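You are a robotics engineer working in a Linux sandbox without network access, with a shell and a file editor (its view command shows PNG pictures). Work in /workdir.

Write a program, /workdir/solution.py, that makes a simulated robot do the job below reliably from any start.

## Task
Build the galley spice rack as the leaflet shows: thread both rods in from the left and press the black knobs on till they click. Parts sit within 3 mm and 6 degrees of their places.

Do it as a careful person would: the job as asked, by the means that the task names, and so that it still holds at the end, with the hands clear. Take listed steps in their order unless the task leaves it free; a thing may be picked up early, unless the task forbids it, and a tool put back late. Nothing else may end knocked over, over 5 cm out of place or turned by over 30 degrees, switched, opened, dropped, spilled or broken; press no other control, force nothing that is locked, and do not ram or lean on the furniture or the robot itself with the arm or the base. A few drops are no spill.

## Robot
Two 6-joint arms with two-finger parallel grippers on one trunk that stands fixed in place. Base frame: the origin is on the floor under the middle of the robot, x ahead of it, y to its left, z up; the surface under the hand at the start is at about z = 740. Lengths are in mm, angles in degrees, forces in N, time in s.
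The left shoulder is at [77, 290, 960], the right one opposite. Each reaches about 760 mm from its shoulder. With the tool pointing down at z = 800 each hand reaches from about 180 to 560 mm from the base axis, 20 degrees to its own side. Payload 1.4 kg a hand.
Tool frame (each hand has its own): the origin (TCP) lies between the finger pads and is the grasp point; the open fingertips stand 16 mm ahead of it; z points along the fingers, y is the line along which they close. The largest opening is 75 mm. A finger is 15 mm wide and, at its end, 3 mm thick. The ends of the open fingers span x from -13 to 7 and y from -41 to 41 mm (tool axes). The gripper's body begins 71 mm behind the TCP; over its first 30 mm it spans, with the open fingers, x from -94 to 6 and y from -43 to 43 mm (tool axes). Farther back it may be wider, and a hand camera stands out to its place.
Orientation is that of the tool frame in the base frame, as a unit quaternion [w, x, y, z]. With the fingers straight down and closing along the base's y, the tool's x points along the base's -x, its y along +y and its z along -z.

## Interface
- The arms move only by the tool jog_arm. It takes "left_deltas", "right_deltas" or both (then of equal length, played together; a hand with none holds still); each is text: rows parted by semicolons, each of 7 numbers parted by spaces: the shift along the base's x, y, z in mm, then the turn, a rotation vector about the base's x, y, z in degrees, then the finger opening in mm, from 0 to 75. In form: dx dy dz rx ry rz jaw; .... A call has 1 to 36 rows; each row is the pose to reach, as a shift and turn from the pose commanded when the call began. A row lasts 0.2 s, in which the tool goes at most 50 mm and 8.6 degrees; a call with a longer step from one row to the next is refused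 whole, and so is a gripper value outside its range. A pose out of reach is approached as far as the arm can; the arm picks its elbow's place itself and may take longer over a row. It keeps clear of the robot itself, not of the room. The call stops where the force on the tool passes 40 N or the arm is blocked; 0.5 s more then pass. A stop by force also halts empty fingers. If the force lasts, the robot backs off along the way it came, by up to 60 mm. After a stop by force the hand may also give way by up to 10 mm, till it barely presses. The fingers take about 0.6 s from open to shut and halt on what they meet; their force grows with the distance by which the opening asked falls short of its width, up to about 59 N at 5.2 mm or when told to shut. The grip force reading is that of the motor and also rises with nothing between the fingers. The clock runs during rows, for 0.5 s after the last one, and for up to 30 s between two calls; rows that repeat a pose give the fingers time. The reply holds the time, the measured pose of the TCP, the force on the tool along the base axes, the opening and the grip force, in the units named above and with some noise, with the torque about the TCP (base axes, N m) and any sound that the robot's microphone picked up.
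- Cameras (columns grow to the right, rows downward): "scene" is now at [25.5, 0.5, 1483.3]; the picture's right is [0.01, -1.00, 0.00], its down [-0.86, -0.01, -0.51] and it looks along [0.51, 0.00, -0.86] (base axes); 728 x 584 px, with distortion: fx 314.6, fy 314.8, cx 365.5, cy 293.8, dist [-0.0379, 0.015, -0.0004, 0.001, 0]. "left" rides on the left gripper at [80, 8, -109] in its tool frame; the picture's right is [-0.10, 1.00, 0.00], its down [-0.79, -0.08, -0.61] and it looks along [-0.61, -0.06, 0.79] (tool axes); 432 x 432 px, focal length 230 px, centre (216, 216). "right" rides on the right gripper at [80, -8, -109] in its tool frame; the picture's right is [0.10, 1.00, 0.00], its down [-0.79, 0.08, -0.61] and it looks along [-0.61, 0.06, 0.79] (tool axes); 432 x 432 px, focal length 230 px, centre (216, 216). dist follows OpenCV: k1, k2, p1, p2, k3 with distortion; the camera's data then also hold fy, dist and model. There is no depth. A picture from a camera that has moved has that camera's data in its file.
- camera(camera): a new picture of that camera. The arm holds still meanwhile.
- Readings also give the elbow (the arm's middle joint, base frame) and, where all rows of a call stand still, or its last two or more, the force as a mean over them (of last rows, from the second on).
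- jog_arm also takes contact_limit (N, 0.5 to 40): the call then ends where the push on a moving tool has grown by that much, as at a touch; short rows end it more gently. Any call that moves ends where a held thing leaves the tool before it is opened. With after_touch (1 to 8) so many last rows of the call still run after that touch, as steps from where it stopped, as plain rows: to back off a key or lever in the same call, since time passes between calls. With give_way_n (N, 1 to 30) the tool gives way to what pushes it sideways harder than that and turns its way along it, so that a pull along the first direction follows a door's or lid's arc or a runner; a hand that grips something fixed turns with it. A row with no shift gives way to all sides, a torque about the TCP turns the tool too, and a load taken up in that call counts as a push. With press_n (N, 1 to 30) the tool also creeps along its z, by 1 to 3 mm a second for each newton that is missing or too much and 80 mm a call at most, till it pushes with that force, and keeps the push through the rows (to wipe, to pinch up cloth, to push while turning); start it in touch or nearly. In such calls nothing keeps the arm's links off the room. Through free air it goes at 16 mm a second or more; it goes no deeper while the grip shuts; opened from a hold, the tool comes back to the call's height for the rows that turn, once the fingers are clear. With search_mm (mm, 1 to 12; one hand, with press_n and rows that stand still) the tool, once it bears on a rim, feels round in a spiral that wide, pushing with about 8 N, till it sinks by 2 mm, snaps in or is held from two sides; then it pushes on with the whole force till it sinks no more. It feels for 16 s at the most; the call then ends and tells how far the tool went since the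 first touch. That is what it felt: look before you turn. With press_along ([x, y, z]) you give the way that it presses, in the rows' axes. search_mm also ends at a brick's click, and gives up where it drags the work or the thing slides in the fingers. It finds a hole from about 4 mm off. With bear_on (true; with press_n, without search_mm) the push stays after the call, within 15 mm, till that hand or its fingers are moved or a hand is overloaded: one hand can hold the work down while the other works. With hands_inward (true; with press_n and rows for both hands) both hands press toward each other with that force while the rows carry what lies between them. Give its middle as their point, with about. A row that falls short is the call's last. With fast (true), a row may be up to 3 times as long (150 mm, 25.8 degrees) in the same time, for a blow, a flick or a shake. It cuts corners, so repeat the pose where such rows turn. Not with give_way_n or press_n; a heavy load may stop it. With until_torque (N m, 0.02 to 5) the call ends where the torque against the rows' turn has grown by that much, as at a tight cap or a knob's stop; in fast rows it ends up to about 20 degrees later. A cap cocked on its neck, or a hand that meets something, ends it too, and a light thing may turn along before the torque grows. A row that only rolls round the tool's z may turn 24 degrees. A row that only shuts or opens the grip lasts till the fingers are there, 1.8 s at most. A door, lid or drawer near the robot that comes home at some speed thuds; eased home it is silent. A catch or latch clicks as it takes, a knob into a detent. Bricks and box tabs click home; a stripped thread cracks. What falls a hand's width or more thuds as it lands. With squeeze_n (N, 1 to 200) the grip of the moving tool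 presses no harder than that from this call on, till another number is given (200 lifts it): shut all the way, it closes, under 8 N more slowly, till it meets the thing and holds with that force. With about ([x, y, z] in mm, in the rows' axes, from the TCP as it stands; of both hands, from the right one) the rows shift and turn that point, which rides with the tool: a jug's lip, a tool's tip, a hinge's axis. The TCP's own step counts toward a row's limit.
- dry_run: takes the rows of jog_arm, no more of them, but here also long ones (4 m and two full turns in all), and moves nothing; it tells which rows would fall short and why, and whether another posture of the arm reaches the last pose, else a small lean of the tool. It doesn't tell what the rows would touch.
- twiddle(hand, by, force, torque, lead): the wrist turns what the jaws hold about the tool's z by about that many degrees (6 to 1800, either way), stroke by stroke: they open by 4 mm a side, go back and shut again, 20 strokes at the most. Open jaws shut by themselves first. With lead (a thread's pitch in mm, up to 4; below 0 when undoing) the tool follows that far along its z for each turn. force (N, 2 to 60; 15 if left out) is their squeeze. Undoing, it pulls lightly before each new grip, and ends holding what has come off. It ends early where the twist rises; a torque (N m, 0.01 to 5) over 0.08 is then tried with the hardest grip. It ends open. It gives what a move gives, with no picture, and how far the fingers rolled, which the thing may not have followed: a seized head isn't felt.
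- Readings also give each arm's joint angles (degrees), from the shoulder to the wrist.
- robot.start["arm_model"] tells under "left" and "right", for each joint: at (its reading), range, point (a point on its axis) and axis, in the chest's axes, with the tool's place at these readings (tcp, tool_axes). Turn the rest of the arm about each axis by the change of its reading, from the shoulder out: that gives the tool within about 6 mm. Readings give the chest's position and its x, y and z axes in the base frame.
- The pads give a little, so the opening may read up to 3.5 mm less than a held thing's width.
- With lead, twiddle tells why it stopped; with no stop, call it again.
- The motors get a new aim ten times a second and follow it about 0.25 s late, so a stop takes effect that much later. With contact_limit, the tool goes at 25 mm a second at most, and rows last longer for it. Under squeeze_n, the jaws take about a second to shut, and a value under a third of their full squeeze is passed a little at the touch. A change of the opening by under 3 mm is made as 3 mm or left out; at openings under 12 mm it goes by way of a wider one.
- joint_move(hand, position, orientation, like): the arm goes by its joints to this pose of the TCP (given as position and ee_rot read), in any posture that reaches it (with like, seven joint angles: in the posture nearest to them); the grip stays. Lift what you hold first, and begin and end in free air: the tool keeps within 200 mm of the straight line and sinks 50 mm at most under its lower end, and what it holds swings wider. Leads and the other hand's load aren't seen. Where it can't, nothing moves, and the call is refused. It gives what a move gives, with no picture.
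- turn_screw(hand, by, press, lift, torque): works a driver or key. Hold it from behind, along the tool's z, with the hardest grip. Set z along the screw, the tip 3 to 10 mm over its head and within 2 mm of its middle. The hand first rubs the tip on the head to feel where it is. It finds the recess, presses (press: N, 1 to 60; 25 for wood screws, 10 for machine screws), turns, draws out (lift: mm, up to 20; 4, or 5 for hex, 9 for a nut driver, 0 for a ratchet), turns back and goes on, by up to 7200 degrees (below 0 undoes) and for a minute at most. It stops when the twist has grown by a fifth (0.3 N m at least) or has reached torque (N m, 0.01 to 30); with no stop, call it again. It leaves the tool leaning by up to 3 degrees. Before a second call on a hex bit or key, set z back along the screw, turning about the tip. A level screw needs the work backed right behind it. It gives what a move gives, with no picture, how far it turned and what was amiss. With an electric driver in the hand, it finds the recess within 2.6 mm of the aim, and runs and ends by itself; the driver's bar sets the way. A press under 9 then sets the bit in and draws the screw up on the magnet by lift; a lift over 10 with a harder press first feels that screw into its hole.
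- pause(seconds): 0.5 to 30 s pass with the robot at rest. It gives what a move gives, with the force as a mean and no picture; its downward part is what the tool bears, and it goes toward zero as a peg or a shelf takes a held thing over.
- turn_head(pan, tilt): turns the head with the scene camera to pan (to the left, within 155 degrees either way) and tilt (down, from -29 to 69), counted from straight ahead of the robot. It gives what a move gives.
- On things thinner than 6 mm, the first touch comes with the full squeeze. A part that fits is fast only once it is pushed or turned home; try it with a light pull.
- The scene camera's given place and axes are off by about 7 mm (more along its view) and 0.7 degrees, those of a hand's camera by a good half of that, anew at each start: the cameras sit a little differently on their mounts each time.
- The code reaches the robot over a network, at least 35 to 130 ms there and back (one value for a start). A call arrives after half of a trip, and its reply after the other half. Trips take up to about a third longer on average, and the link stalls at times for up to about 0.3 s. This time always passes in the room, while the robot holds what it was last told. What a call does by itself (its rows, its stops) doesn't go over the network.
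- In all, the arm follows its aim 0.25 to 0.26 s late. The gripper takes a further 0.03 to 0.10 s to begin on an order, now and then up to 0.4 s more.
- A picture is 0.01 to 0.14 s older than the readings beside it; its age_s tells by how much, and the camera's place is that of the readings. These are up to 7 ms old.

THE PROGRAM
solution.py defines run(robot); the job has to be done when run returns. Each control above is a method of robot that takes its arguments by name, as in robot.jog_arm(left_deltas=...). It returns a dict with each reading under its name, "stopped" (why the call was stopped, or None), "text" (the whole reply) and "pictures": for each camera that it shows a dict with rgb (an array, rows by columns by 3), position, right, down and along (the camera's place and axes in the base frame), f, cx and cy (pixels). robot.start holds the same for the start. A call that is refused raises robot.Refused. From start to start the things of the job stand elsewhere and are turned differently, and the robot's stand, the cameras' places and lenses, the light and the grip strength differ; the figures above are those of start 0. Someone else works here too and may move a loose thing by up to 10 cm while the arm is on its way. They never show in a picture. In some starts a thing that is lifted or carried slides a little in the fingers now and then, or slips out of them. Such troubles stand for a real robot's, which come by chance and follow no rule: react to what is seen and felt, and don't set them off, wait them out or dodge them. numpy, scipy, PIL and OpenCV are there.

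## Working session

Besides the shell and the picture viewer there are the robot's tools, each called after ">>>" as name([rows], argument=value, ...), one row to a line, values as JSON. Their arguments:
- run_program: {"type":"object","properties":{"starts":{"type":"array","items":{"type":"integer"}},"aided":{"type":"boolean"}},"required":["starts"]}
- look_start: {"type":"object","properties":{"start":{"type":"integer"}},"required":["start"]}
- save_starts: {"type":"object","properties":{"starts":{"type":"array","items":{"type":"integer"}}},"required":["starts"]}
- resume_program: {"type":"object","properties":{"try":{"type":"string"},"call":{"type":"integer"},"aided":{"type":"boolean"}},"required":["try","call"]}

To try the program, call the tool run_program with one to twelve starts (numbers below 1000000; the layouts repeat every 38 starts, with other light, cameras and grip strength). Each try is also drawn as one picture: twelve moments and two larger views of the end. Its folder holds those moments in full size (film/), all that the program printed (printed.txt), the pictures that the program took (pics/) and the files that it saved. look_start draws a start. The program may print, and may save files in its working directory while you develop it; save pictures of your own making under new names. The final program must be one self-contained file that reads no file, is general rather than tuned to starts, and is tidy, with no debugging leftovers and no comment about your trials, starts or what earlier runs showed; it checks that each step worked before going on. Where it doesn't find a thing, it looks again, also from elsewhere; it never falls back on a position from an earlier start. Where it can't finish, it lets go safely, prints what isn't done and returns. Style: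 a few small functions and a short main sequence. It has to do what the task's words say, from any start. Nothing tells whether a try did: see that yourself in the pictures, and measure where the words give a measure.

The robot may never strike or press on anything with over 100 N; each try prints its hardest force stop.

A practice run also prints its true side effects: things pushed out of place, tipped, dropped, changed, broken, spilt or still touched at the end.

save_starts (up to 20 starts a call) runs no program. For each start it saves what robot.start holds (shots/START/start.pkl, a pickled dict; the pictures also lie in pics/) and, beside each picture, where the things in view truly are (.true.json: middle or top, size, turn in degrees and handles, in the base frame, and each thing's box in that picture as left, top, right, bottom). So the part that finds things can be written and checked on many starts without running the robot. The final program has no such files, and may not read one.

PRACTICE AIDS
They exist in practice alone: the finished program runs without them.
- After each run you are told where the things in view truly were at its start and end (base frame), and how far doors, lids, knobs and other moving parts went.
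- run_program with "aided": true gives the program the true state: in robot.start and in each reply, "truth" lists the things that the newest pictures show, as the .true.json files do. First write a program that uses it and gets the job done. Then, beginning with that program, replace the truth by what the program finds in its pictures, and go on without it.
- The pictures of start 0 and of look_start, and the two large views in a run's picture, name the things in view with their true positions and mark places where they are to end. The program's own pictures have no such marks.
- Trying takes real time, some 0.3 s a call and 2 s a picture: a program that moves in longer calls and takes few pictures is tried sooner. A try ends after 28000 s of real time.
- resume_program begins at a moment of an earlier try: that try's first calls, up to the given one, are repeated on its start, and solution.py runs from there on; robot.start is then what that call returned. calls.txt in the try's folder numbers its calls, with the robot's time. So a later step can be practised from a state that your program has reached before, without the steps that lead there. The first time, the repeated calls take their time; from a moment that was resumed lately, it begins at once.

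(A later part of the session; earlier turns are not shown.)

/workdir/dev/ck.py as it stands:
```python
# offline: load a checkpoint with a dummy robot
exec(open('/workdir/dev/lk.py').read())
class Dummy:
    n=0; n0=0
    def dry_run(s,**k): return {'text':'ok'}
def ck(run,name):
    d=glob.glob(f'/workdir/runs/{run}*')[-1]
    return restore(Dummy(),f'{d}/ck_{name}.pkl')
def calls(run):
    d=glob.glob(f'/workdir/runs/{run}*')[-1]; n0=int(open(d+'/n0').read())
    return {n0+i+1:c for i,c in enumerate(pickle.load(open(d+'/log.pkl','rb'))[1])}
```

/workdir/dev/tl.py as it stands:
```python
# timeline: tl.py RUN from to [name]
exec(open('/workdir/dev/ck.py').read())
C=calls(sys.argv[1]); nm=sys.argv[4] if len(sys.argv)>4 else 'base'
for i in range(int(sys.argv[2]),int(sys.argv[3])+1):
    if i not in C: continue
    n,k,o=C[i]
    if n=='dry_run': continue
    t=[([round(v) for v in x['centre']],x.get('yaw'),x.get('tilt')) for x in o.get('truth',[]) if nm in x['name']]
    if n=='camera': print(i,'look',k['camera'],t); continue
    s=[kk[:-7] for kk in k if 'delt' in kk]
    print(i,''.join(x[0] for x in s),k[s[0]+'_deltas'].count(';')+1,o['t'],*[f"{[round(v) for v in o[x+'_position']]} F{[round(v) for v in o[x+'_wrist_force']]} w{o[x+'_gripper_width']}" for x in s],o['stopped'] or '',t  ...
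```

>>> run_program(starts=[53,12,13,14,17,18,19,20,32,34,35,60], aided=true)

```text
start 53: the program ran to its end; ended at 1890 s after 837 calls; force stops 0; side effects: sr base is still touched; picture: runs/069_start53/film.png
truly, at the start (base frame, mm): spice rack base middle [413.0, -84.0, 749.0], turned 6.0 degrees; rack upright middle [298.0, 124.0, 797.0], turned -53.0 degrees; rack upright middle [329.0, 83.0, 797.0], turned -53.0 degrees; rack upright middle [360.0, 41.0, 797.0], turned -53.0 degrees; rack back board middle [548.0, 152.0, 788.0], turned -88.0 degrees; guard rail rod middle [566.0, -203.0, 761.0], turned -90.0 degrees; guard rail rod middle [614.0, -203.0, 761.0], turned -90.0 degrees; rail end knob middle [325.0, -256.0, 750.0], turned 59.0 degrees; rail end knob middle [491.0, -169.0, 750.0], turned 73.0 degrees; upright holder middle [323.0, 79.0, 751.0], turned -53.0 degrees; back board holder middle [548.0, 152.0, 752.0], turned -88.0 degrees; battery gauge middle [430.0, 390.0, 759.0], turned -90.0 degrees; power outlet middle [515.0, 330.0, 760.0], turned -90.0 degrees
truly, at the end (base frame, mm): spice rack base middle [261.0, -200.0, 810.0], turned -160.0 degrees; rack upright middle [365.0, -164.0, 794.0], turned -160.0 degrees; rack upright middle [289.0, -192.0, 851.0], turned -160.0 degrees; rack upright middle [214.0, -217.0, 909.0], turned -166.0 degrees; rack back board middle [303.0, -216.0, 859.0], turned -161.0 degrees; guard rail rod middle [277.0, -166.0, 846.0], turned 116.0 degrees; guard rail rod middle [379.0, -130.0, 810.0], turned -133.0 degrees; rail end knob middle [439.0, -163.0, 750.0], turned -172.0 degrees; rail end knob middle [191.0, -196.0, 912.0], turned -163.0 degrees; battery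 gauge middle [430.0, 390.0, 759.0], turned -90.0 degrees; charging outlet middle [515.0, 400.0, 760.0], turned -90.0 degrees; power outlet middle [515.0, 330.0, 760.0], turned -90.0 degrees; switch panel middle [470.0, 585.0, 765.0], turned -90.0 degrees; upright holder middle [323.0, 79.0, 751.0], turned -53.0 degrees; dimmer unit middle [590.0, 400.0, 762.0], turned -90.0 degrees; dimmer knob middle [590.0, 330.0, 750.0], turned -90.0 degrees
1@146:upright doesn't go into it; 2@183:upright is not where it wa; 3@248:upright is not where it wa; 4@323:back board is not where it; 10@549:se is beyond the left arm'; 10@553:right arm finds no clear w; 10@553:se is beyond the left arm'; 10@618:knob doesn't snap on; +; +; +; +; +; +; +; +; +; +; END7 836

start 12: the program ran to its end; ended at 1155 s after 518 calls; force stops 0; side effects: none; picture: runs/069_start12/film.png
truly, at the start (base frame, mm): spice rack base middle [405.0, -78.0, 749.0], turned -157.0 degrees; rack upright middle [506.0, 170.0, 797.0], turned -115.0 degrees; rack upright middle [484.0, 123.0, 797.0], turned -115.0 degrees; rack upright middle [461.0, 76.0, 797.0], turned -115.0 degrees; rack back board middle [628.0, 82.0, 788.0], turned -109.0 degrees; guard rail rod middle [570.0, -223.0, 761.0], turned -87.0 degrees; guard rail rod middle [618.0, -221.0, 761.0], turned -87.0 degrees; rail end knob middle [475.0, -196.0, 750.0], turned 75.0 degrees; rail end knob middle [505.0, -258.0, 750.0], turned 71.0 degrees; battery gauge middle [480.0, 390.0, 759.0], turned -90.0 degrees; rail rest middle [594.0, -220.0, 751.0], turned -87.0 degrees; switch panel middle [520.0, 585.0, 765.0], turned -90.0 degrees; charging outlet middle [565.0, 400.0, 760.0], turned -90.0 degrees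; power outlet middle [565.0, 330.0, 760.0], turned -90.0 degrees; dimmer unit middle [640.0, 400.0, 762.0], turned -90.0 degrees; upright holder middle [477.0, 126.0, 751.0], turned -115.0 degrees
truly, at the end (base frame, mm): spice rack base middle [316.0, -19.0, 749.0], turned -90.0 degrees; rack upright middle [317.0, 81.0, 793.0], turned -90.0 degrees; rack upright middle [317.0, -19.0, 792.0], turned -90.0 degrees; rack upright middle [317.0, -119.0, 792.0], turned -90.0 degrees; rack back board middle [345.0, -19.0, 801.0], turned -90.0 degrees; guard rail rod middle [289.0, -22.0, 785.0], turned 180.0 degrees; guard rail rod middle [289.0, -22.0, 817.0], turned 0.0 degrees; rail end knob middle [289.0, -134.0, 817.0], turned 179.0 degrees; rail end knob middle [289.0, -135.0, 785.0], turned 180.0 degrees; battery gauge middle [480.0, 390.0, 759.0], turned -90.0 degrees; charging outlet middle [565.0, 400.0, 760.0], turned -90.0 degrees; power outlet middle [565.0, 330.0, 760.0], turned -90.0 degrees; switch panel middle [520.0, 585.0, 765.0], turned -90.0 degrees; upright holder middle [477.0, 126.0, 751.0], turned -115.0 degrees; rail rest middle [591.0, -219.0, 751.0], turned -89.0 degrees; dimmer unit middle [640.0, 400.0, 762.0], turned -90.0 degrees
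3@195:upright doesn't go into it; 3@208:upright doesn't go into it; END8 517

start 13: the program ran to its end; ended at 1151 s after 515 calls; force stops 0; side effects: none; picture: runs/069_start13/film.png
truly, at the start (base frame, mm): spice rack base middle [328.0, -41.0, 749.0], turned 45.0 degrees; rack upright middle [429.0, 242.0, 797.0], turned -108.0 degrees; rack upright middle [414.0, 192.0, 797.0], turned -108.0 degrees; rack upright middle [398.0, 143.0, 797.0], turned -108.0 degrees; rack back board middle [591.0, 97.0, 788.0], turned -68.0 degrees; guard rail rod middle [552.0, -188.0, 761.0], turned -116.0 degrees; guard rail rod middle [595.0, -209.0, 761.0], turned -116.0 degrees; rail end knob middle [463.0, -237.0, 750.0], turned 71.0 degrees; rail end knob middle [456.0, -298.0, 750.0], turned 110.0 degrees; battery gauge middle [430.0, 390.0, 759.0], turned -90.0 degrees; rail rest middle [575.0, -196.0, 751.0], turned -116.0 degrees; switch panel middle [470.0, 585.0, 765.0], turned -90.0 degrees; charging outlet middle [515.0, 400.0, 760.0], turned -90.0 degrees; power outlet middle [515.0, 330.0, 760.0], turned -90.0 degrees; upright holder middle [407.0, 194.0, 751.0], turned -108.0 degrees; dimmer unit middle [590.0, 400.0, 762.0], turned -90.0 degrees
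truly, at the end (base frame, mm): spice rack base middle [331.0, -44.0, 749.0], turned -90.0 degrees; rack upright middle [332.0, -144.0, 793.0], turned -90.0 degrees; rack upright middle [333.0, -44.0, 792.0], turned -90.0 degrees; rack upright middle [333.0, 56.0, 792.0], turned -90.0 degrees; rack back board middle [361.0, -44.0, 801.0], turned -90.0 degrees; guard rail rod middle [305.0, -46.0, 785.0], turned 180.0 degrees; guard rail rod middle [304.0, -46.0, 817.0], turned 180.0 degrees; rail end knob middle [304.0, -158.0, 785.0], turned -179.0 degrees; rail end knob middle [304.0, -159.0, 817.0], turned -171.0 degrees; battery gauge middle [430.0, 390.0, 759.0], turned -90.0 degrees; upright holder middle [406.0, 194.0, 751.0], turned -108.0 degrees; charging outlet middle [515.0, 400.0, 760.0], turned -90.0 degrees; power outlet middle [515.0, 330.0, 760.0], turned -90.0 degrees; switch panel middle [470.0, 585.0, 765.0], turned -90.0 degrees; dimmer unit middle [590.0, 400.0, 762.0], turned -90.0 degrees; dimmer knob middle [590.0, 330.0, 750.0], turned -90.0 degrees
2@160:upright doesn't go into it; END8 514

start 14: the program ran to its end; ended at 1096 s after 509 calls; force stops 0; side effects: none; picture: runs/069_start14/film.png
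truly, at the start (base frame, mm): spice rack base middle [422.0, -37.0, 749.0], turned -124.0 degrees; rack upright middle [490.0, 275.0, 797.0], turned -94.0 degrees; rack upright middle [487.0, 223.0, 797.0], turned -94.0 degrees; rack upright middle [483.0, 171.0, 797.0], turned -94.0 degrees; rack back board middle [610.0, 147.0, 788.0], turned -75.0 degrees; guard rail rod middle [595.0, -154.0, 761.0], turned -106.0 degrees; guard rail rod middle [641.0, -167.0, 761.0], turned -106.0 degrees; rail end knob middle [431.0, -211.0, 750.0], turned 120.0 degrees; rail end knob middle [490.0, -282.0, 750.0], turned 113.0 degrees; battery gauge middle [480.0, 440.0, 759.0], turned -90.0 degrees; charging outlet middle [565.0, 450.0, 760.0], turned -90.0 degrees; switch panel middle [520.0, 635.0, 765.0], turned -90.0 degrees; power outlet middle [565.0, 380.0, 760.0], turned -90.0 degrees; upright holder middle [480.0, 224.0, 751.0], turned -94.0 degrees; rail rest middle [619.0, -158.0, 751.0], turned -106.0 degrees; dimmer unit middle [640.0, 450.0, 762.0], turned -90.0 degrees
truly, at the end (base frame, mm): spice rack base middle [327.0, -13.0, 749.0], turned -79.0 degrees; rack upright middle [328.0, -13.0, 792.0], turned -79.0 degrees; rack upright middle [309.0, 85.0, 793.0], turned -79.0 degrees; rack upright middle [347.0, -111.0, 793.0], turned -79.0 degrees; rack back board middle [356.0, -8.0, 801.0], turned -79.0 degrees; guard rail rod middle [301.0, -20.0, 785.0], turned -169.0 degrees; guard rail rod middle [301.0, -20.0, 817.0], turned -169.0 degrees; rail end knob middle [322.0, -130.0, 785.0], turned -175.0 degrees; rail end knob middle [322.0, -130.0, 817.0], turned 71.0 degrees; battery gauge middle [480.0, 440.0, 759.0], turned -90.0 degrees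; upright holder middle [479.0, 223.0, 751.0], turned -94.0 degrees; power outlet middle [565.0, 380.0, 760.0], turned -90.0 degrees; charging outlet middle [565.0, 450.0, 760.0], turned -90.0 degrees; switch panel middle [520.0, 635.0, 765.0], turned -90.0 degrees; dimmer knob middle [640.0, 380.0, 750.0], turned -90.0 degrees
END8 508

start 17: the program ran to its end; ended at 2156 s after 1017 calls; force stops 0; side effects: none; picture: runs/069_start17/film.png
truly, at the start (base frame, mm): spice rack base middle [330.0, -90.0, 749.0], turned 100.0 degrees; rack upright middle [479.0, 76.0, 797.0], turned -91.0 degrees; rack upright middle [479.0, 24.0, 797.0], turned -91.0 degrees; rack upright middle [478.0, -28.0, 797.0], turned -91.0 degrees; rack back board middle [590.0, 100.0, 788.0], turned -99.0 degrees; guard rail rod middle [547.0, -315.0, 761.0], turned -82.0 degrees; guard rail rod middle [595.0, -308.0, 761.0], turned -82.0 degrees; rail end knob middle [386.0, -303.0, 750.0], turned 75.0 degrees; rail end knob middle [334.0, -339.0, 750.0], turned 117.0 degrees; battery gauge middle [430.0, 340.0, 759.0], turned -90.0 degrees; switch panel middle [470.0, 535.0, 765.0], turned -90.0 degrees; charging outlet middle [515.0, 350.0, 760.0], turned -90.0 degrees; power outlet middle [515.0, 280.0, 760.0], turned -90.0 degrees; dimmer unit middle [590.0, 350.0, 762.0], turned -90.0 degrees; dimmer knob middle [590.0, 280.0, 750.0], turned -90.0 degrees; upright holder middle [472.0, 24.0, 751.0], turned -91.0 degrees
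truly, at the end (base frame, mm): spice rack base middle [326.0, -23.0, 749.0], turned -86.0 degrees; rack upright middle [327.0, -23.0, 792.0], turned -87.0 degrees; rack upright middle [334.0, -123.0, 793.0], turned -87.0 degrees; rack upright middle [320.0, 76.0, 793.0], turned -86.0 degrees; rack back board middle [355.0, -21.0, 801.0], turned -86.0 degrees; guard rail rod middle [300.0, -26.0, 785.0], turned 4.0 degrees; guard rail rod middle [299.0, -28.0, 817.0], turned 4.0 degrees; rail end knob middle [404.0, -223.0, 750.0], turned -81.0 degrees; rail end knob middle [307.0, -139.0, 785.0], turned -176.0 degrees; battery gauge middle [430.0, 340.0, 759.0], turned -90.0 degrees; charging outlet middle [515.0, 350.0, 760.0], turned -90.0 degrees; switch panel middle [470.0, 535.0, 765.0], turned -90.0 degrees; power outlet middle [515.0, 280.0, 760.0], turned -90.0 degrees; dimmer unit middle [590.0, 350.0, 762.0], turned -90.0 degrees; rail rest middle [570.0, -309.0, 751.0], turned -82.0 degrees; dimmer knob middle [590.0, 280.0, 750.0], turned -90.0 degrees
9@473:knob is not where it was; 10@597:knob doesn't snap on; 10@627:knob doesn't snap on; 10@657:knob doesn't snap on; 10@686:knob doesn't snap on; +; +; +; +; +; +; +; +; +; +; END7 1016

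start 18: the program ran to its end; ended at 1533 s after 741 calls; force stops 0; side effects: none; picture: runs/069_start18/film.png
truly, at the start (base frame, mm): spice rack base middle [369.0, -119.0, 749.0], turned 154.0 degrees; rack upright middle [454.0, 148.0, 797.0], turned -100.0 degrees; rack upright middle [445.0, 97.0, 797.0], turned -100.0 degrees; rack upright middle [435.0, 46.0, 797.0], turned -100.0 degrees; rack back board middle [582.0, -26.0, 788.0], turned -71.0 degrees; guard rail rod middle [560.0, -292.0, 761.0], turned -94.0 degrees; guard rail rod middle [608.0, -296.0, 761.0], turned -94.0 degrees; rail end knob middle [328.0, -294.0, 750.0], turned 98.0 degrees; rail end knob middle [378.0, -397.0, 750.0], turned 56.0 degrees; battery gauge middle [430.0, 290.0, 759.0], turned -90.0 degrees; switch panel middle [470.0, 485.0, 765.0], turned -90.0 degrees; charging outlet middle [515.0, 300.0, 760.0], turned -90.0 degrees; power outlet middle [515.0, 230.0, 760.0], turned -90.0 degrees; rail rest middle [584.0, -292.0, 751.0], turned -94.0 degrees; dimmer unit middle [590.0, 300.0, 762.0], turned -90.0 degrees; upright holder middle [438.0, 98.0, 751.0], turned -100.0 degrees
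truly, at the end (base frame, mm): spice rack base middle [310.0, -44.0, 749.0], turned -89.0 degrees; rack upright middle [310.0, 55.0, 793.0], turned -89.0 degrees; rack upright middle [311.0, -44.0, 792.0], turned -89.0 degrees; rack upright middle [312.0, -144.0, 792.0], turned -90.0 degrees; rack back board middle [339.0, -44.0, 801.0], turned -89.0 degrees; guard rail rod middle [283.0, -47.0, 785.0], turned -179.0 degrees; guard rail rod middle [283.0, -49.0, 817.0], turned 1.0 degrees; rail end knob middle [285.0, -162.0, 817.0], turned 160.0 degrees; rail end knob middle [284.0, -159.0, 785.0], turned 11.0 degrees; battery gauge middle [430.0, 290.0, 759.0], turned -90.0 degrees; switch panel middle [470.0, 485.0, 765.0], turned -90.0 degrees; charging outlet middle [515.0, 300.0, 760.0], turned -90.0 degrees; power outlet middle [515.0, 230.0, 760.0], turned -90.0 degrees; dimmer unit middle [590.0, 300.0, 762.0], turned -90.0 degrees; upright holder middle [438.0, 98.0, 751.0], turned -100.0 degrees; dimmer knob middle [590.0, 230.0, 750.0], turned -90.0 degrees
5@377:left arm was stopped on it; 5@405:left arm finds no clear wa; 5@410:left arm was stopped on it; 9@611:knob is not where it was; 10@677:knob is not where it was; END8 740

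start 19: the program ran to its end; ended at 1120 s after 510 calls; force stops 0; side effects: none; picture: runs/069_start19/film.png
truly, at the start (base frame, mm): spice rack base middle [370.0, -44.0, 749.0], turned -90.0 degrees; rack upright middle [336.0, 233.0, 797.0], turned -62.0 degrees; rack upright middle [360.0, 188.0, 797.0], turned -62.0 degrees; rack upright middle [385.0, 142.0, 797.0], turned -62.0 degrees; rack back board middle [562.0, 180.0, 788.0], turned -117.0 degrees; guard rail rod middle [562.0, -178.0, 761.0], turned -110.0 degrees; guard rail rod middle [607.0, -194.0, 761.0], turned -110.0 degrees; rail end knob middle [320.0, -196.0, 750.0], turned 124.0 degrees; rail end knob middle [393.0, -207.0, 750.0], turned 86.0 degrees; upright holder middle [354.0, 184.0, 751.0], turned -62.0 degrees; back board holder middle [562.0, 180.0, 752.0], turned -117.0 degrees; rail rest middle [585.0, -184.0, 751.0], turned -110.0 degrees; power outlet middle [515.0, 380.0, 760.0], turned -90.0 degrees; battery gauge middle [430.0, 440.0, 759.0], turned -90.0 degrees; dimmer knob middle [590.0, 380.0, 750.0], turned -90.0 degrees
truly, at the end (base frame, mm): spice rack base middle [346.0, -50.0, 749.0], turned -85.0 degrees; rack upright middle [347.0, -50.0, 792.0], turned -85.0 degrees; rack upright middle [339.0, 49.0, 792.0], turned -85.0 degrees; rack upright middle [356.0, -149.0, 793.0], turned -85.0 degrees; rack back board middle [375.0, -48.0, 801.0], turned 95.0 degrees; guard rail rod middle [319.0, -54.0, 785.0], turned -175.0 degrees; guard rail rod middle [320.0, -54.0, 817.0], turned -175.0 degrees; rail end knob middle [329.0, -166.0, 785.0], turned 3.0 degrees; rail end knob middle [329.0, -166.0, 817.0], turned -2.0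 degrees; battery gauge middle [430.0, 440.0, 759.0], turned -90.0 degrees; upright holder middle [353.0, 184.0, 751.0], turned -61.0 degrees; power outlet middle [515.0, 380.0, 760.0], turned -90.0 degrees; charging outlet middle [515.0, 450.0, 760.0], turned -90.0 degrees; switch panel middle [470.0, 635.0, 765.0], turned -90.0 degrees; dimmer knob middle [590.0, 380.0, 750.0], turned -90.0 degrees; dimmer unit middle [590.0, 450.0, 762.0], turned -90.0 degrees
3@190:upright doesn't go into it; END8 509

start 20: the program ran to its end; ended at 1165 s after 533 calls; force stops 0; side effects: none; picture: runs/069_start20/film.png
truly, at the start (base frame, mm): spice rack base middle [377.0, -36.0, 749.0], turned 9.0 degrees; rack upright middle [430.0, 230.0, 797.0], turned -124.0 degrees; rack upright middle [401.0, 187.0, 797.0], turned -124.0 degrees; rack upright middle [371.0, 145.0, 797.0], turned -124.0 degrees; rack back board middle [561.0, 153.0, 788.0], turned -103.0 degrees; guard rail rod middle [571.0, -133.0, 761.0], turned -88.0 degrees; guard rail rod middle [618.0, -131.0, 761.0], turned -88.0 degrees; rail end knob middle [464.0, -166.0, 750.0], turned 121.0 degrees; rail end knob middle [458.0, -266.0, 750.0], turned 122.0 degrees; battery gauge middle [430.0, 390.0, 759.0], turned -90.0 degrees; switch panel middle [470.0, 585.0, 765.0], turned -90.0 degrees; charging outlet middle [515.0, 400.0, 760.0], turned -90.0 degrees; power outlet middle [515.0, 330.0, 760.0], turned -90.0 degrees; upright holder middle [395.0, 191.0, 751.0], turned -124.0 degrees; dimmer unit middle [590.0, 400.0, 762.0], turned -90.0 degrees; dimmer knob middle [590.0, 330.0, 750.0], turned -90.0 degrees
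truly, at the end (base frame, mm): spice rack base middle [369.0, -42.0, 749.0], turned -92.0 degrees; rack upright middle [367.0, -142.0, 793.0], turned -92.0 degrees; rack upright middle [373.0, 57.0, 793.0], turned -91.0 degrees; rack upright middle [370.0, -42.0, 792.0], turned -92.0 degrees; rack back board middle [398.0, -43.0, 801.0], turned -92.0 degrees; guard rail rod middle [342.0, -44.0, 785.0], turned 178.0 degrees; guard rail rod middle [342.0, -43.0, 817.0], turned 178.0 degrees; rail end knob middle [339.0, -157.0, 785.0], turned 178.0 degrees; rail end knob middle [339.0, -156.0, 817.0], turned 6.0 degrees; battery gauge middle [430.0, 390.0, 759.0], turned -90.0 degrees; upright holder middle [395.0, 192.0, 751.0], turned -124.0 degrees; charging outlet middle [515.0, 400.0, 760.0], turned -90.0 degrees; power outlet middle [515.0, 330.0, 760.0], turned -90.0 degrees; switch panel middle [470.0, 585.0, 765.0], turned -90.0 degrees; dimmer unit middle [590.0, 400.0, 762.0], turned -90.0 degrees; dimmer knob middle [590.0, 330.0, 750.0], turned -90.0 degrees
END8 532

start 32: the program ran to its end; ended at 291 s after 112 calls; force stops 0; side effects: none; picture: runs/069_start32/film.png
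truly, at the start (base frame, mm): spice rack base middle [241.0, -174.0, 749.0], turned -96.0 degrees; rack upright middle [396.0, 133.0, 797.0], turned -84.0 degrees; rack upright middle [402.0, 82.0, 797.0], turned -84.0 degrees; rack upright middle [407.0, 30.0, 797.0], turned -84.0 degrees; rack back board middle [524.0, 6.0, 788.0], turned -104.0 degrees; guard rail rod middle [531.0, -312.0, 761.0], turned -82.0 degrees; guard rail rod middle [578.0, -305.0, 761.0], turned -82.0 degrees; rail end knob middle [447.0, -220.0, 750.0], turned 73.0 degrees; rail end knob middle [346.0, -361.0, 750.0], turned 83.0 degrees; battery gauge middle [430.0, 340.0, 759.0], turned -90.0 degrees; charging outlet middle [515.0, 350.0, 760.0], turned -90.0 degrees; switch panel middle [470.0, 535.0, 765.0], turned -90.0 degrees; power outlet middle [515.0, 280.0, 760.0], turned -90.0 degrees; dimmer unit middle [590.0, 350.0, 762.0], turned -90.0 degrees; dimmer knob middle [590.0, 280.0, 750.0], turned -90.0 degrees; upright holder middle [395.0, 81.0, 751.0], turned -84.0 degrees
truly, at the end (base frame, mm): spice rack base middle [241.0, -174.0, 749.0], turned -96.0 degrees; rack upright middle [396.0, 133.0, 797.0], turned -84.0 degrees; rack upright middle [402.0, 82.0, 797.0], turned -84.0 degrees; rack upright middle [374.0, -168.0, 744.0], turned 9.0 degrees; rack back board middle [524.0, 6.0, 788.0], turned -104.0 degrees; guard rail rod middle [531.0, -312.0, 761.0], turned -82.0 degrees; guard rail rod middle [578.0, -305.0, 761.0], turned -82.0 degrees; rail end knob middle [447.0, -220.0, 750.0], turned 73.0 degrees; rail end knob middle [346.0, -361.0, 750.0], turned 83.0 degrees; battery gauge middle [430.0, 340.0, 759.0], turned -90.0 degrees; charging outlet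 middle [515.0, 350.0, 760.0], turned -90.0 degrees; switch panel middle [470.0, 535.0, 765.0], turned -90.0 degrees; power outlet middle [515.0, 280.0, 760.0], turned -90.0 degrees; rail rest middle [554.0, -306.0, 751.0], turned -82.0 degrees; dimmer unit middle [590.0, 350.0, 762.0], turned -90.0 degrees; upright holder middle [395.0, 81.0, 751.0], turned -84.0 degrees
1@100:upright can't be handed ov; 1@100:upright can't be handed ov; 1@100:upright can't be handed ov; 1@100:upright can't be handed ov; +; +; +; +; +; +; +; +; +; +; END0 111

start 34: the program ran to its end; ended at 948 s after 406 calls; force stops 0; side effects: none; picture: runs/069_start34/film.png
truly, at the start (base frame, mm): spice rack base middle [359.0, -124.0, 749.0], turned -64.0 degrees; rack upright middle [466.0, 200.0, 797.0], turned -54.0 degrees; rack upright middle [497.0, 158.0, 797.0], turned -54.0 degrees; rack upright middle [527.0, 116.0, 797.0], turned -54.0 degrees; rack back board middle [621.0, 2.0, 788.0], turned -82.0 degrees; guard rail rod middle [571.0, -292.0, 761.0], turned -77.0 degrees; guard rail rod middle [618.0, -281.0, 761.0], turned -77.0 degrees; rail end knob middle [493.0, -270.0, 750.0], turned 84.0 degrees; rail end knob middle [397.0, -341.0, 750.0], turned 125.0 degrees; battery gauge middle [480.0, 340.0, 759.0], turned -90.0 degrees; switch panel middle [520.0, 535.0, 765.0], turned -90.0 degrees; charging outlet middle [565.0, 350.0, 760.0], turned -90.0 degrees; rail rest middle [594.0, -284.0, 751.0], turned -77.0 degrees; power outlet middle [565.0, 280.0, 760.0], turned -90.0 degrees; upright holder middle [491.0, 154.0, 751.0], turned -54.0 degrees; dimmer unit middle [640.0, 350.0, 762.0], turned -90.0 degrees
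truly, at the end (base frame, mm): spice rack base middle [332.0, 11.0, 749.0], turned -83.0 degrees; rack upright middle [333.0, 11.0, 792.0], turned -83.0 degrees; rack upright middle [346.0, -88.0, 792.0], turned -83.0 degrees; rack upright middle [321.0, 110.0, 792.0], turned -83.0 degrees; rack back board middle [621.0, 9.0, 789.0], turned -78.0 degrees; guard rail rod middle [571.0, -292.0, 761.0], turned -77.0 degrees; guard rail rod middle [618.0, -281.0, 761.0], turned -77.0 degrees; rail end knob middle [493.0, -270.0, 750.0], turned 84.0 degrees; rail end knob middle [397.0, -341.0, 750.0], turned 125.0 degrees; battery gauge middle [480.0, 340.0, 759.0], turned -90.0 degrees; switch panel middle [520.0, 535.0, 765.0], turned -90.0 degrees; charging outlet middle [565.0, 350.0, 760.0], turned -90.0 degrees; power outlet middle [565.0, 280.0, 760.0], turned -90.0 degrees; rail rest middle [594.0, -284.0, 751.0], turned -77.0 degrees; upright holder middle [491.0, 154.0, 751.0], turned -54.0 degrees; dimmer unit middle [640.0, 350.0, 762.0], turned -90.0 degrees
2@162:upright doesn't go into it; 2@182:upright doesn't go into it; 3@241:upright doesn't go into it; 4@269:back board is not where it; 4@283:back board is not where it; 4@293:back board is not where it; 4@303:back board is not where it; +; +; +; +; +; +; +; +; +; +; END3 405

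start 35: the program ran to its end; ended at 2084 s after 1017 calls; force stops 1, the hardest at 41 N; side effects: none; picture: runs/069_start35/film.png
truly, at the start (base frame, mm): spice rack base middle [384.0, -122.0, 749.0], turned 125.0 degrees; rack upright middle [386.0, 185.0, 797.0], turned -94.0 degrees; rack upright middle [382.0, 133.0, 797.0], turned -94.0 degrees; rack upright middle [378.0, 81.0, 797.0], turned -94.0 degrees; rack back board middle [561.0, 10.0, 788.0], turned -116.0 degrees; guard rail rod middle [549.0, -304.0, 761.0], turned -97.0 degrees; guard rail rod middle [597.0, -310.0, 761.0], turned -97.0 degrees; rail end knob middle [573.0, -160.0, 750.0], turned 121.0 degrees; rail end knob middle [375.0, -357.0, 750.0], turned 86.0 degrees; upright holder middle [375.0, 133.0, 751.0], turned -94.0 degrees; rail rest middle [573.0, -305.0, 751.0], turned -97.0 degrees; back board holder middle [561.0, 10.0, 752.0], turned -116.0 degrees; battery gauge middle [430.0, 340.0, 759.0], turned -90.0 degrees; power outlet middle [515.0, 280.0, 760.0], turned -90.0 degrees
truly, at the end (base frame, mm): spice rack base middle [324.0, -99.0, 749.0], turned -86.0 degrees; rack upright middle [325.0, -99.0, 792.0], turned -85.0 degrees; rack upright middle [318.0, 1.0, 793.0], turned -85.0 degrees; rack upright middle [332.0, -198.0, 792.0], turned -85.0 degrees; rack back board middle [353.0, -96.0, 801.0], turned -86.0 degrees; guard rail rod middle [298.0, -104.0, 785.0], turned -176.0 degrees; guard rail rod middle [298.0, -104.0, 817.0], turned -176.0 degrees; rail end knob middle [447.0, -205.0, 750.0], turned 79.0 degrees; rail end knob middle [306.0, -216.0, 785.0], turned 5.0 degrees; battery gauge middle [430.0, 340.0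, 759.0], turned -90.0 degrees; charging outlet middle [515.0, 350.0, 760.0], turned -90.0 degrees; switch panel middle [470.0, 535.0, 765.0], turned -90.0 degrees; power outlet middle [515.0, 280.0, 760.0], turned -90.0 degrees; upright holder middle [375.0, 133.0, 751.0], turned -94.0 degrees; rail rest middle [571.0, -304.0, 751.0], turned -98.0 degrees; dimmer unit middle [590.0, 350.0, 762.0], turned -90.0 degrees
1@176:upright doesn't go into it; 2@223:upright doesn't go into it; 10@589:knob doesn't snap on; 10@619:knob doesn't snap on; 10@649:knob doesn't snap on; 10@679:knob doesn't snap on; +; +; +; +; +; +; +; +; +; +; END7 1016

start 60: the program ran to its end; ended at 1347 s after 586 calls; force stops 0; side effects: none; picture: runs/069_start60/film.png
truly, at the start (base frame, mm): spice rack base middle [437.0, 46.0, 749.0], turned 31.0 degrees; rack upright middle [535.0, 294.0, 797.0], turned -120.0 degrees; rack upright middle [509.0, 249.0, 797.0], turned -120.0 degrees; rack upright middle [483.0, 204.0, 797.0], turned -120.0 degrees; rack back board middle [636.0, 236.0, 788.0], turned -104.0 degrees; guard rail rod middle [658.0, -58.0, 761.0], turned -104.0 degrees; guard rail rod middle [705.0, -69.0, 761.0], turned -104.0 degrees; rail end knob middle [559.0, -110.0, 750.0], turned 129.0 degrees; rail end knob middle [474.0, -240.0, 750.0], turned 103.0 degrees; battery gauge middle [530.0, 490.0, 759.0], turned -90.0 degrees; upright holder middle [503.0, 253.0, 751.0], turned -120.0 degrees; charging outlet middle [615.0, 500.0, 760.0], turned -90.0 degrees; power outlet middle [615.0, 430.0, 760.0], turned -90.0 degrees; rail rest middle [682.0, -61.0, 751.0], turned -104.0 degrees; switch panel middle [570.0, 685.0, 765.0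], turned -90.0 degrees
truly, at the end (base frame, mm): spice rack base middle [322.0, -19.0, 749.0], turned -92.0 degrees; rack upright middle [327.0, 80.0, 793.0], turned -92.0 degrees; rack upright middle [319.0, -119.0, 792.0], turned -92.0 degrees; rack upright middle [323.0, -19.0, 792.0], turned -93.0 degrees; rack back board middle [351.0, -21.0, 801.0], turned -92.0 degrees; guard rail rod middle [295.0, -22.0, 785.0], turned 178.0 degrees; guard rail rod middle [295.0, -22.0, 817.0], turned -2.0 degrees; rail end knob middle [291.0, -134.0, 817.0], turned 178.0 degrees; rail end knob middle [291.0, -134.0, 785.0], turned 178.0 degrees; upright holder middle [503.0, 253.0, 751.0], turned -120.0 degrees; battery gauge middle [530.0, 490.0, 759.0], turned -90.0 degrees; power outlet middle [615.0, 430.0, 760.0], turned -90.0 degrees; charging outlet middle [615.0, 500.0, 760.0], turned -90.0 degrees
3@209:upright doesn't go into it; END8 585
```

```bash
cd /workdir; grep -v "^== .*x" runs/069_start17/log.txt | sed -n '/^== 7 at/,$p' | cut -c1-520 | head -44
```

```text
== 7 at call 453 t=1033.5 cpu=127
[presser 2.71 [-126.98  -25.29   78.72 -115.78   53.99  -66.67]]
[at [0.6 0.7 1.1] [0.7 0.4 0.2]]
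[rod at [-0.37  0.58  0.98] [  3.22 -26.92  76.99]] [at [-22.9  -1.2  -2. ] [-0.3  0.3  0.1]]
== 8 at call 464 t=1063.5 cpu=132
[take knob right 24.8 [ -7.82   0.    11.8  171.67  -0.    54.13]]
!! 9 @473: the knob is not where it was
    search knob[((0.39), (0.8), 10), ((0.36), (0.75), 9), ((0.36), (0.73), 10), ((0.37), (0.74), 10)]
[take knob right 24.32 [ -7.82   0.    11.8  171.67  -0.    54.13]]
[poise 8 [ 1.2 -0.9  0.9]]
[doubt 3.06]
[doubt 8.54]
[doubt 1.04] [presser 3.36 [-126.13  -27.09   50.35 -163.14    0.    -76.07]]
[at [-0.6  0.5 -0.5] [0.1 0.1 0.1]]
[at [ 3.2  0.  -1.3] [ 0.2 -0.2 -0.8]]
   SOUND 531 heard: snap
[press 5 [ 0.4 -3.1 -0.9] [3.7 1.5 2.2]] [press 9 [ 1.9  0.7 -0.3] [1.7 1.4 2.3]] [press 13 [ 2.5  0.2 -0. ] [0.5 2.2 1.6]] [press 17 [ 3.3 -0.4  0.2] [-0.8  2.   1. ]] [press 0 [ 1.1  0.9 -1.8] [1.9 1.4 0.4]] [at [-20.8   1.   -2.4] [-0.3 -0.1  0.1]]
== 9 at call 537 t=1200.2 cpu=151
[take knob right 17.36 [ -4.84   0.    10.81 175.73  -0.    38.96]]
[doubt 1.91]
[doubt 1.29] [presser 2.31 [-126.87  -27.09   77.86 -151.81    0.    -96.71]]
[at [-0.2 -0.8 -0.3] [ 0.2  0.  -0.1]]
[at [ 3.7 -0.1 -1. ] [ 0.4 -0.4 -1. ]]
[press 5 [-0.6 -3.5 -1.3] [10.2 -0.6 -0.6]] [press 9 [-0.4 -1.4 -0.9] [ 9.6 -0.7 -0.1]] [press 13 [-0.  -1.  -0.6] [ 8.8 -0.6  0.2]] [press 0 [-1.  -1.  -1.3] [11.1 -0.  -0.7]] [at [-24.8  -1.5  -3.1] [-0.3 -0.7  0. ]] [at [32.4  0.1 -1.1] [ 0.3  0.2 -0.3]]
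!! 10 @597: the knob doesn't snap on
[doubt 1.76]
[doubt 1.17] [presser 2.33 [-126.87  -27.07   77.9  -151.81    0.    -96.71]]
[at [-0.6 -0.8 -0.4] [ 0.  -0.1 -0.2]]
[at [ 2.1 -0.5 -1.2] [-0.  -0.2 -1. ]]
[press 5 [-1.1 -1.9 -0.7] [10.8  0.1  0.7]] [press 9 [-0.6 -1.5 -0.6] [10.  -0.6  0.4]] [press 13 [-0.2 -1.  -0.3] [ 9.3 -0.5  0.7]] [press 0 [-1.7  0.5 -0.7] [11.5 -0.1 -0.1]] [at [-25.6   1.5  -2.4] [-0.1 -0.9  0. ]] [at [30.9 -1.5  0. ] [-0.1 -0.1  0.9]]
!! 10 @627: the knob doesn't snap on
[doubt 1.75]
[doubt 1.1] [presser 2.33 [-126.87  -27.04   77.9  -151.81    0.    -96.71]]
[at [-0.5 -0.2  0.3] [ 0.   0.2 -0.3]]
[at [4.  1.1 0.8] [ 0.3  0.2 -0.2]]
[press 5 [-0.6 -2.7  0.1] [10.8 -1.5 -1.2]] [press 9 [-0.3 -0.8  1. ] [10.3 -1.7 -0.9]] [press 13 [ 0.  -0.9  1.1] [ 9.1 -1.6 -0.5]] [press 0 [-0.9  0.1  0.1] [11.1 -1.2 -1.4]] [at [-24.5  -0.1  -0.6] [-0.2 -0.3  0.1]] [at [29.9 -2.4 -1.8] [0.5 0.6 0.1]]
!! 10 @657: the knob doesn't snap on
[doubt 1.74]
[doubt 1.03] [presser 2.35 [-126.87  -27.02   77.92 -151.81    0.    -96.71]]
[at [ 0.1  1.  -0.3] [-0.1  0.   0.1]]
[at [ 3.2  3.1 -0.7] [ 0.6 -0.2 -0.7]]
[press 5 [-0.5 -0.5 -0.2] [10.8 -1.5 -0.1]] [press 9 [-0.3 -0.3 -0.4] [10.  -1.1 -0.2]] [press 13 [ 0.  -0.2  0. ] [ 9.1 -1.1  0.2]] [press 0 [-0.8  1.  -0.3] [11.5 -0.8 -1. ]] [at [-24.2   1.   -1.8] [-0.3  0.  -0.1]] [at [31.4 -1.5 -2.1] [ 0.2  0.2 -0.2]]
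!! 10 @686: the knob doesn't snap on
[doubt 1.74]
```

```bash
cd /workdir && grep -v "^== .*x" runs/069_start35/log.txt | sed -n '/^== 7 at/,$p' | cut -c1-520 | head -44
```

```text
== 7 at call 468 t=1039.6 cpu=126
[presser 2.94 [-126.43  -30.83   80.12  -77.45   92.3   -64.63]]
[at [1.5 0.4 2.2] [ 0.8 -0.  -0.5]]
[rod at [0.18 1.27 2.21] [  5.53 -26.88  77.34]] [at [-21.7  -0.4   0.7] [ 0.3  0.2 -0.1]]
== 8 at call 478 t=1064.8 cpu=129
[take knob right 26.46 [ -7.82   0.    11.8  171.67  -0.    54.13]]
[doubt 2.63]
[doubt 1.51]
[doubt 1.26] [presser 3.64 [-126.65  -29.99   48.03  -65.8   103.29  -52.71]]
[at [0.  0.1 0.1] [ 0.  -0.1 -0.2]]
[at [ 6.  -1.4  1.1] [ 0.4  0.2 -0.5]]
   SOUND 529 heard: snap
[press 5 [ 4.3 -0.3  5. ] [ 5.  -2.7  1.8]] [press 9 [ 5.3  1.4 -0.5] [ 4.2 -1.3  1.2]] [press 13 [ 5.6  1.4 -0.1] [ 3.7 -1.5  1.8]] [press 17 [6.2 1.  0.4] [ 2.9 -1.8  1.9]] [press 20 [6.5 0.9 0.6] [ 2.  -3.7  0.9]] [press 23 [6.9 0.8 1. ] [ 1.8 -2.4  1.2]] [press 26 [7.5 0.6 0.8] [ 0.5 -2.2  0.9]] [press 0 [ 4.6  0.3 -1.1] [ 4.  -1.1 -0.4]] [at [-18.8  -2.4  -2.2] [ 0.1  0.4 -0.2]]
== 9 at call 535 t=1166.1 cpu=141
[take knob right -0.88 [   1.68    0.     12.63   -0.   -155.     -0.  ]]
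[doubt 3.21]
[doubt 7.93] [presser 2.42 [-127.09  -27.84   77.35  -64.63   92.3   -77.45]]
[at [-0.5 -0.6 -0.4] [-0.   0.  -1.1]] [poise 9 [-14.8   3.6 -12.3]]
[poise 9 [-18.1   3.7 -15.2]]
[poise 9 [-19.    3.3 -16.5]]
[poise 9 [-19.    3.5 -16.6]]
[at [ 4.3 -1.  -0. ] [ 0.3 -0.1 -0.7]]
[press 5 [ 1.7  0.5 -0.4] [33.4 -1.9 14.7]] [press 0 [ 1.  -0.5 -1. ] [37.9 -2.6 14.6]] [at [-22.5  -0.9  -1.5] [0.2 0.3 0.4]] [at [57.5 -2.5 13.3] [-0.5 -0.6 -0.2]]
!! 10 @589: the knob doesn't snap on
[doubt 3.3] [presser 2.43 [-127.09  -27.89   77.36  -64.63   92.3   -77.45]]
[at [-2.1 -1.2 -0.2] [-0.1 -0.2 -0.6]] [poise 9 [-22.3   0.  -15. ]]
[poise 9 [-22.2   0.2 -14.8]]
[poise 9 [-23.4   1.  -15.5]]
[poise 9 [-23.6   1.3 -16. ]]
[at [ 4.6 -1.4 -0.5] [ 0.1 -0.  -1.2]]
[press 5 [ 1.1  0.3 -0.1] [36.7  0.  11.9]] [press 0 [ 0.1 -1.1 -0.7] [39.5 -0.5 11.8]] [at [-23.2  -4.2  -2.1] [-0.5  0.4  0.4]] [at [54.8 -0.8  7.6] [-0.  -1.8  0.2]]
!! 10 @619: the knob doesn't snap on
[doubt 3.16] [presser 2.41 [-127.09  -27.91   77.37  -64.63   92.3   -77.45]]
[at [-2.5 -1.3  0.1] [ 0.1 -0.1 -1.1]] [poise 9 [-24.4   2.7 -14.8]]
[poise 9 [-24.5   2.5 -15.5]]
[poise 9 [-25.4   2.7 -16.7]]
[poise 9 [-26.    2.4 -15.9]]
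[at [ 3.6 -0.8  0.3] [ 0.3 -0.3 -0.8]]
[press 5 [ 0.8  0.3 -0.2] [38.7 -1.2 11.4]] [press 0 [0.9 1.2 0. ] [42.8 -1.4 11.3]] [at [-22.8  -2.   -1.5] [-0.2  0.4  0.5]] [at [54.1  1.8  6.2] [-0.8 -2.5  0.5]]
!! 10 @649: the knob doesn't snap on
[doubt 3.21] [presser 2.41 [-127.09  -27.93   77.37  -64.63   92.3   -77.45]]
[at [-1.4  0.7 -0. ] [ 0.2 -0.1 -0.3]] [poise 9 [-23.8  18.6 -15.7]]
[poise 9 [-26.4  18.6 -15.9]]
[poise 9 [-26.9  18.5 -16.2]]
```

```bash
cd /workdir && grep -v "^== .*x" runs/069_start34/log.txt | sed -n '/^== 3 at/,$p' | cut -c1-300 | head -24; python dev/tl.py 069_start34 254 284 board | cut -c1-220
```

```text
== 3 at call 256 t=578.5 cpu=72
[take back board left 22.86 [-40.   0.  74.   0. 120.   0.]]
   STOP 269 jog_arm stopped in row 15 (left hand): the held thing left the tool; the commanded pose is now the measured one
!! 4 @269: the back board is not where it was
    search back board[((0.6), (0.64), 157), ((0.6), (0.64), 157), ((0.61), (0.64), 156), ((0.61), (0.64), 156)]
[take back board left 25.86 [-40.   0.  74.   0. 120.   0.]]
!! 4 @283: the back board is not where it was
[take back board left 25.42 [-40.   0.  74.   0. 120.   0.]]
!! 4 @293: the back board is not where it was
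[take back board left 25.88 [-40.   0.  74.   0. 120.   0.]]
!! 4 @303: the back board is not where it was
[take back board left 26.51 [-40.   0.  74.   0. 120.   0.]]
!! 4 @313: the back board is not where it was
[take back board left 25.74 [-40.   0.  74.   0. 120.   0.]]
!! 4 @323: the back board is not where it was
[take back board left 26.06 [-40.   0.  74.   0. 120.   0.]]
!! 4 @333: the back board is not where it was
[take back board left 26.11 [-40.   0.  74.   0. 120.   0.]]
!! 4 @343: the back board is not where it was
[take back board left 26.12 [-40.   0.  74.   0. 120.   0.]]
!! 4 @353: the back board is not where it was
[take back board left 25.24 [-40.   0.  74.   0. 120.   0.]]
!! 4 @363: the back board is not where it was
[take back board left 25.67 [-40.   0.  74.   0. 120.   0.]]
254 l 3 574.3 [314, 104, 832] F[0, 0, -1] w28.1  [([621, 2, 788], -82.0, 0), ([621, 2, 752], -82.0, 0)]
255 l 18 578.5 [305, 102, 886] F[1, 2, -4] w28.1  [([621, 2, 788], -82.0, 0), ([621, 2, 752], -82.0, 0)]
256 look right [([621, 2, 788], -82.0, 0), ([621, 2, 752], -82.0, 0)]
258 r 19 584.3 [309, -370, 1017] F[1, 1, 4] w74.9  [([621, 2, 788], -82.0, 0), ([621, 2, 752], -82.0, 0)]
260 l 22 589.4 [604, 76, 880] F[2, -2, 3] w28.1  [([621, 2, 788], -82.0, 0), ([621, 2, 752], -82.0, 0)]
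261 l 3 590.6 [604, 76, 879] F[3, 0, 2] w31.2  [([621, 2, 788], -82.0, 0), ([621, 2, 752], -82.0, 0)]
262 look left [([621, 2, 788], -82.0, 0), ([621, 2, 752], -82.0, 0)]
263 l 10 593.8 [611, 36, 858] F[-12, 3, 1] w31.2  [([621, 2, 788], -82.0, 0), ([621, 2, 752], -82.0, 0)]
264 look left [([621, 2, 788], -82.0, 0), ([621, 2, 752], -82.0, 0)]
265 l 11 597.2 [614, 36, 843] F[-13, 3, 2] w31.2  [([621, 2, 788], -82.0, 0), ([621, 2, 752], -82.0, 0)]
266 l 11 599.9 [612, 37, 840] F[-13, 3, 1] w31.2  [([621, 2, 788], -82.0, 0), ([621, 2, 752], -82.0, 0)]
267 l 11 602.7 [614, 36, 823] F[-13, 3, 2] w31.2  [([621, 2, 788], -82.0, 0), ([621, 2, 752], -82.0, 0)]
268 l 3 604.2 [613, 36, 823] F[-13, 2, 1] w6.5  [([625, 2, 789], -77.0, 2), ([626, 3, 752], -77.0, 0)]
269 l 15 607.9 [614, 37, 855] F[0, 0, 0] w0.0 stopped in row 15 (left hand): the held thing left the tool; the commanded pose is now the measured one [([621, 9, 789], -78.0, 0), ([622, 2, 752], -78.0, 0)]
271 l 27 614.3 [285, 376, 1019] F[4, 0, 2] w0.0  [([621, 9, 789], -78.0, 0)]
273 r 25 620.0 [511, -73, 973] F[-5, -4, -1] w74.9  [([621, 9, 789], -78.0, 0), ([622, 2, 752], -78.0, 0)]
274 look right [([621, 9, 789], -78.0, 0), ([622, 2, 752], -78.0, 0)]
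276 r 27 628.0 [564, -46, 949] F[-10, -3, -2] w74.9  [([621, 9, 789], -78.0, 0), ([622, 2, 752], -78.0, 0)]
277 look right [([621, 9, 789], -78.0, 0), ([622, 2, 752], -78.0, 0)]
279 r 17 633.0 [305, -371, 1022] F[5, 0, 3] w74.9  [([621, 9, 789], -78.0, 0)]
281 l 25 638.6 [606, 82, 877] F[-12, 2, 1] w0.0  [([621, 9, 789], -78.0, 0), ([622, 2, 752], -78.0, 0)]
282 l 3 640.4 [607, 83, 877] F[1, 1, 0] w30.0  [([621, 9, 789], -78.0, 0), ([622, 2, 752], -78.0, 0)]
283 look left [([621, 9, 789], -78.0, 0), ([622, 2, 752], -78.0, 0)]
```

```bash
cd /workdir && grep -v "^== .*x" runs/069_start53/log.txt | grep -v SOUND | sed -n '/^== 0 at/,/^== 1 at/p;/^== 8 at/,$p' | cut -c1-400 | head -64
```

```text
== 0 at call 82 t=175.4 cpu=22
[slide 18 15 right [111.2   -9.76  19.63] [419.28 -86.95 740.06  -0.02  -0.01   5.42] [ 300.  -120.   744.     0.     0.   -82.5]]
[slide 4 4 right [111.2 -10.   21. ] [291.35 -87.78 739.99   0.     0.   -60.05] [ 300.  -120.   744.     0.     0.   -82.5]]
[take upright right 30.62 [   0.     -6.     72.   -124.72  124.72    5.45]]
[doubt 0.77]
[doubt 0.5] [at [-3.   3.2 14.2] [-4.5 -6.5 -0.3]] [at [-2.1  3.6 14.6] [-3.6 -3.2 -0.2]] [at [-4.   9.2 34.2] [1.  0.3 0.1]]
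!! 1 @146: the upright doesn't go into its slot
[doubt 0.83]
[doubt 0.48] [at [ 1.4 -0.2 12.1] [-5.2  6.5 -0. ]] [at [-0.2  0.1 12.9] [-4.5  3.1  0.2]] [at [-0.6  4.3 12.5] [-3.7  3.1  0.1]] [at [0.9 7.6 9.9] [-3.3  2.7  0.3]] [at [1.5 9.  0.3] [ 0.1 -0.3  0.4]]
[seated [-0.04  0.09  0.11  0.06 -0.09 -0.51]]
== 1 at call 169 t=383.4 cpu=49
== 8 at call 501 t=1184.0 cpu=130
[take knob right 13.37 [-11.09   0.     9.5    0.   145.     0.  ]]
[doubt 1.45]
[doubt 1.02] [presser 5.22 [-126.12  -25.22   50.86  -16.41  124.64  -44.19]]
[at [-1.9  1.5  0.3] [-0.2 -0.2 -0.3]]
[at [7.5 4.1 1.5] [-0.1 -0.6  0.4]]
[press 5 [0.4 3.6 1.3] [ 1.2 -0.9  1.1]] [press 9 [0.5 2.1 1.8] [-1.  -1.2  0.7]] [press 13 [1.1 2.6 2.4] [-2.7 -1.3  0.8]] [press 0 [-1.3  1.6  0.6] [-0.7  0.1  0.5]] [at [-28.9  -0.2  -7.3] [-0.5  1.2 -0.8]]
== 9 at call 547 t=1278.6 cpu=142
[take knob left -999.5 [   4.8    -0.      6.23 -171.67    0.     54.13]]
!! 10 @549: a pose is beyond the left arm's reach
[take knob right -999.44 [   4.8    -0.      6.23 -171.67    0.     54.13]]
!! 10 @553: the right arm finds no clear way
[take knob left -999.42 [ -8.8    0.     6.23   0.   145.     0.  ]]
!! 10 @553: a pose is beyond the left arm's reach
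[slide 7 7 right [-0.1  -5.11 99.94] [ 305.33 -133.46  739.95   -0.      0.    -79.97] [ 270. -100.  742.    0.    0.  -90.]]
[take knob right 22.72 [-11.09   0.     9.5    0.   145.     0.  ]]
[doubt 1.88]
[doubt 1.09] [presser 2.41 [-126.97  -24.74   77.32  -57.64   99.84  -83.77]]
[poise 9 [4.4 2.3 8.4]] [at [-3.5 -1.9 -8.7] [-0.9  0.8 -0.3]]
[at [ 2.9 -2.5 -7.6] [-0.4  1.2  0. ]]
[press 5 [ 1.9  0.1 -4.7] [5.2 0.7 3.8]] [press 9 [-0.  -2.4 -4.9] [-1.4 -3.1  1.6]] [press 13 [-3.  -3.9 -0.2] [-5.4 -4.1  1.5]] [press 17 [-4.5 -1.7  2.2] [-8.9 -3.8  1.3]] [press 20 [-9.  -3.2  9.9] [-13.7  -5.2   1.6]] [press 0 [-10.3  -4.3   9.9] [-15.2  -6.5   1.2]] [at [-23.9   1.1   4.3] [-0.1 -1.7  2. ]] [at [-26.8 -10.7  10.2] [ 0.1 -5.6  2. ]]
!! 10 @618: the knob doesn't snap on
[slide 13 13 left [-99.54  -5.17 100.03] [264.11 -73.92 740.     0.03   0.   -97.81] [ 340. -160.  742.   -0.   -0. -105.]]
!! 10 @625: the left arm was stopped on its way
[slide 13 13 left [-99.54  -5.17 100.03] [264.11 -73.92 740.     0.03   0.   -97.81] [ 340. -160.  742.   -0.   -0. -105.]]
!! 10 @632: the base is not where it was
    search base[((0.05), (0.05), 251), ((0.05), (0.05), 256), ((0.08), (0.08), 334), ((0.08), (0.08), 364)]
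    search base[((0.02), (0.02), 202), ((0.01), (0.01), 232), ((0.11), (0.11), 319), ((0.02), (0.02), 245)]
    search base[((0.04), (0.04), 168), ((0.14), (0.14), 288), ((0.06), (0.07), 189), ((0.12), (0.12), 434)]
    search base[((0.13), (0.13), 297), ((0.11), (0.11), 323), ((0.06), (0.06), 332)]
    search base[((0.09), (0.09), 342), ((0.12), (0.12), 256), ((0.13), (0.13), 260), ((0.03), (0.03), 270)]
    search base[((0.08), (0.08), 349), ((0.08), (0.09), 262), ((0.08), (0.08), 266), ((0.09), (0.1), 350)]
    search base[((0.1), (0.11), 302), ((0.1), (0.1), 287), ((0.1), (0.11), 354), ((0.1), (0.1), 287)]
!! 10 @662: the base was not found
    search base[((0.04), (0.04), 303), ((0.06), (0.06), 300), ((0.14), (0.14), 364), ((0.14), (0.15), 357)]
    search base[((0.07), (0.07), 335), ((0.07), (0.07), 249), ((0.06), (0.06), 198), ((0.08), (0.08), 366)]
    search base[((0.08), (0.08), 355), ((0.1), (0.1), 400), ((0.08), (0.08), 414), ((0.07), (0.07), 403)]
    search base[((0.11), (0.11), 259), ((0.06), (0.06), 218), ((0.04), (0.04), 239), ((0.06), (0.06), 214)]
    search base[((0.04), (0.04), 328), ((0.13), (0.13), 251), ((0.13), (0.13), 292), ((0.06), (0.06), 225)]
    search base[((0.04), (0.04), 333), ((0.05), (0.05), 340), ((0.05), (0.05), 342), ((0.06), (0.07), 247)]
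    search base[((0.04), (0.04), 209), ((0.04), (0.05), 205), ((0.08), (0.08), 179), ((0.04), (0.04), 244)]
!! 10 @685: the base was not found
    search base[((0.11), (0.11), 232), ((0.1), (0.11), 233), ((0.03), (0.03), 202), ((0.04), (0.04), 181)]
    search base[((0.08), (0.08), 367), ((0.08), (0.08), 358), ((0.08), (0.09), 341), ((0.07), (0.07), 290)]
    search base[((0.09), (0.1), 361), ((0.12), (0.12), 301), ((0.1), (0.1), 299), ((0.11), (0.11), 309)]
    search base[((0.02), (0.02), 233), ((0.03), (0.04), 162), ((0.04), (0.04), 241), ((0.05), (0.05), 285)]
    search base[((0.05), (0.05), 273), ((0.14), (0.15), 255), ((0.04), (0.04), 293), ((0.08), (0.08), 239)]
    search base[((0.08), (0.08), 361), ((0.11), (0.11), 403), ((0.09), (0.09), 367), ((0.07), (0.07), 302)]
    search base[((0.04), (0.04), 230), ((0.06), (0.06), 229), ((0.05), (0.05), 182), ((0.07), (0.08), 204)]
!! 10 @708: the base was not found
    search base[((0.02), (0.02), 177), ((0.09), (0.1), 314), ((0.08), (0.09), 333), ((0.08), (0.08), 352)]
    search base[((0.08), (0.09), 384), ((0.06), (0.06), 284), ((0.09), (0.09), 367), ((0.08), (0.09), 381)]
    search base[((0.09), (0.09), 333), ((0.1), (0.11), 379), ((0.06), (0.06), 309), ((0.11), (0.12), 408)]
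```

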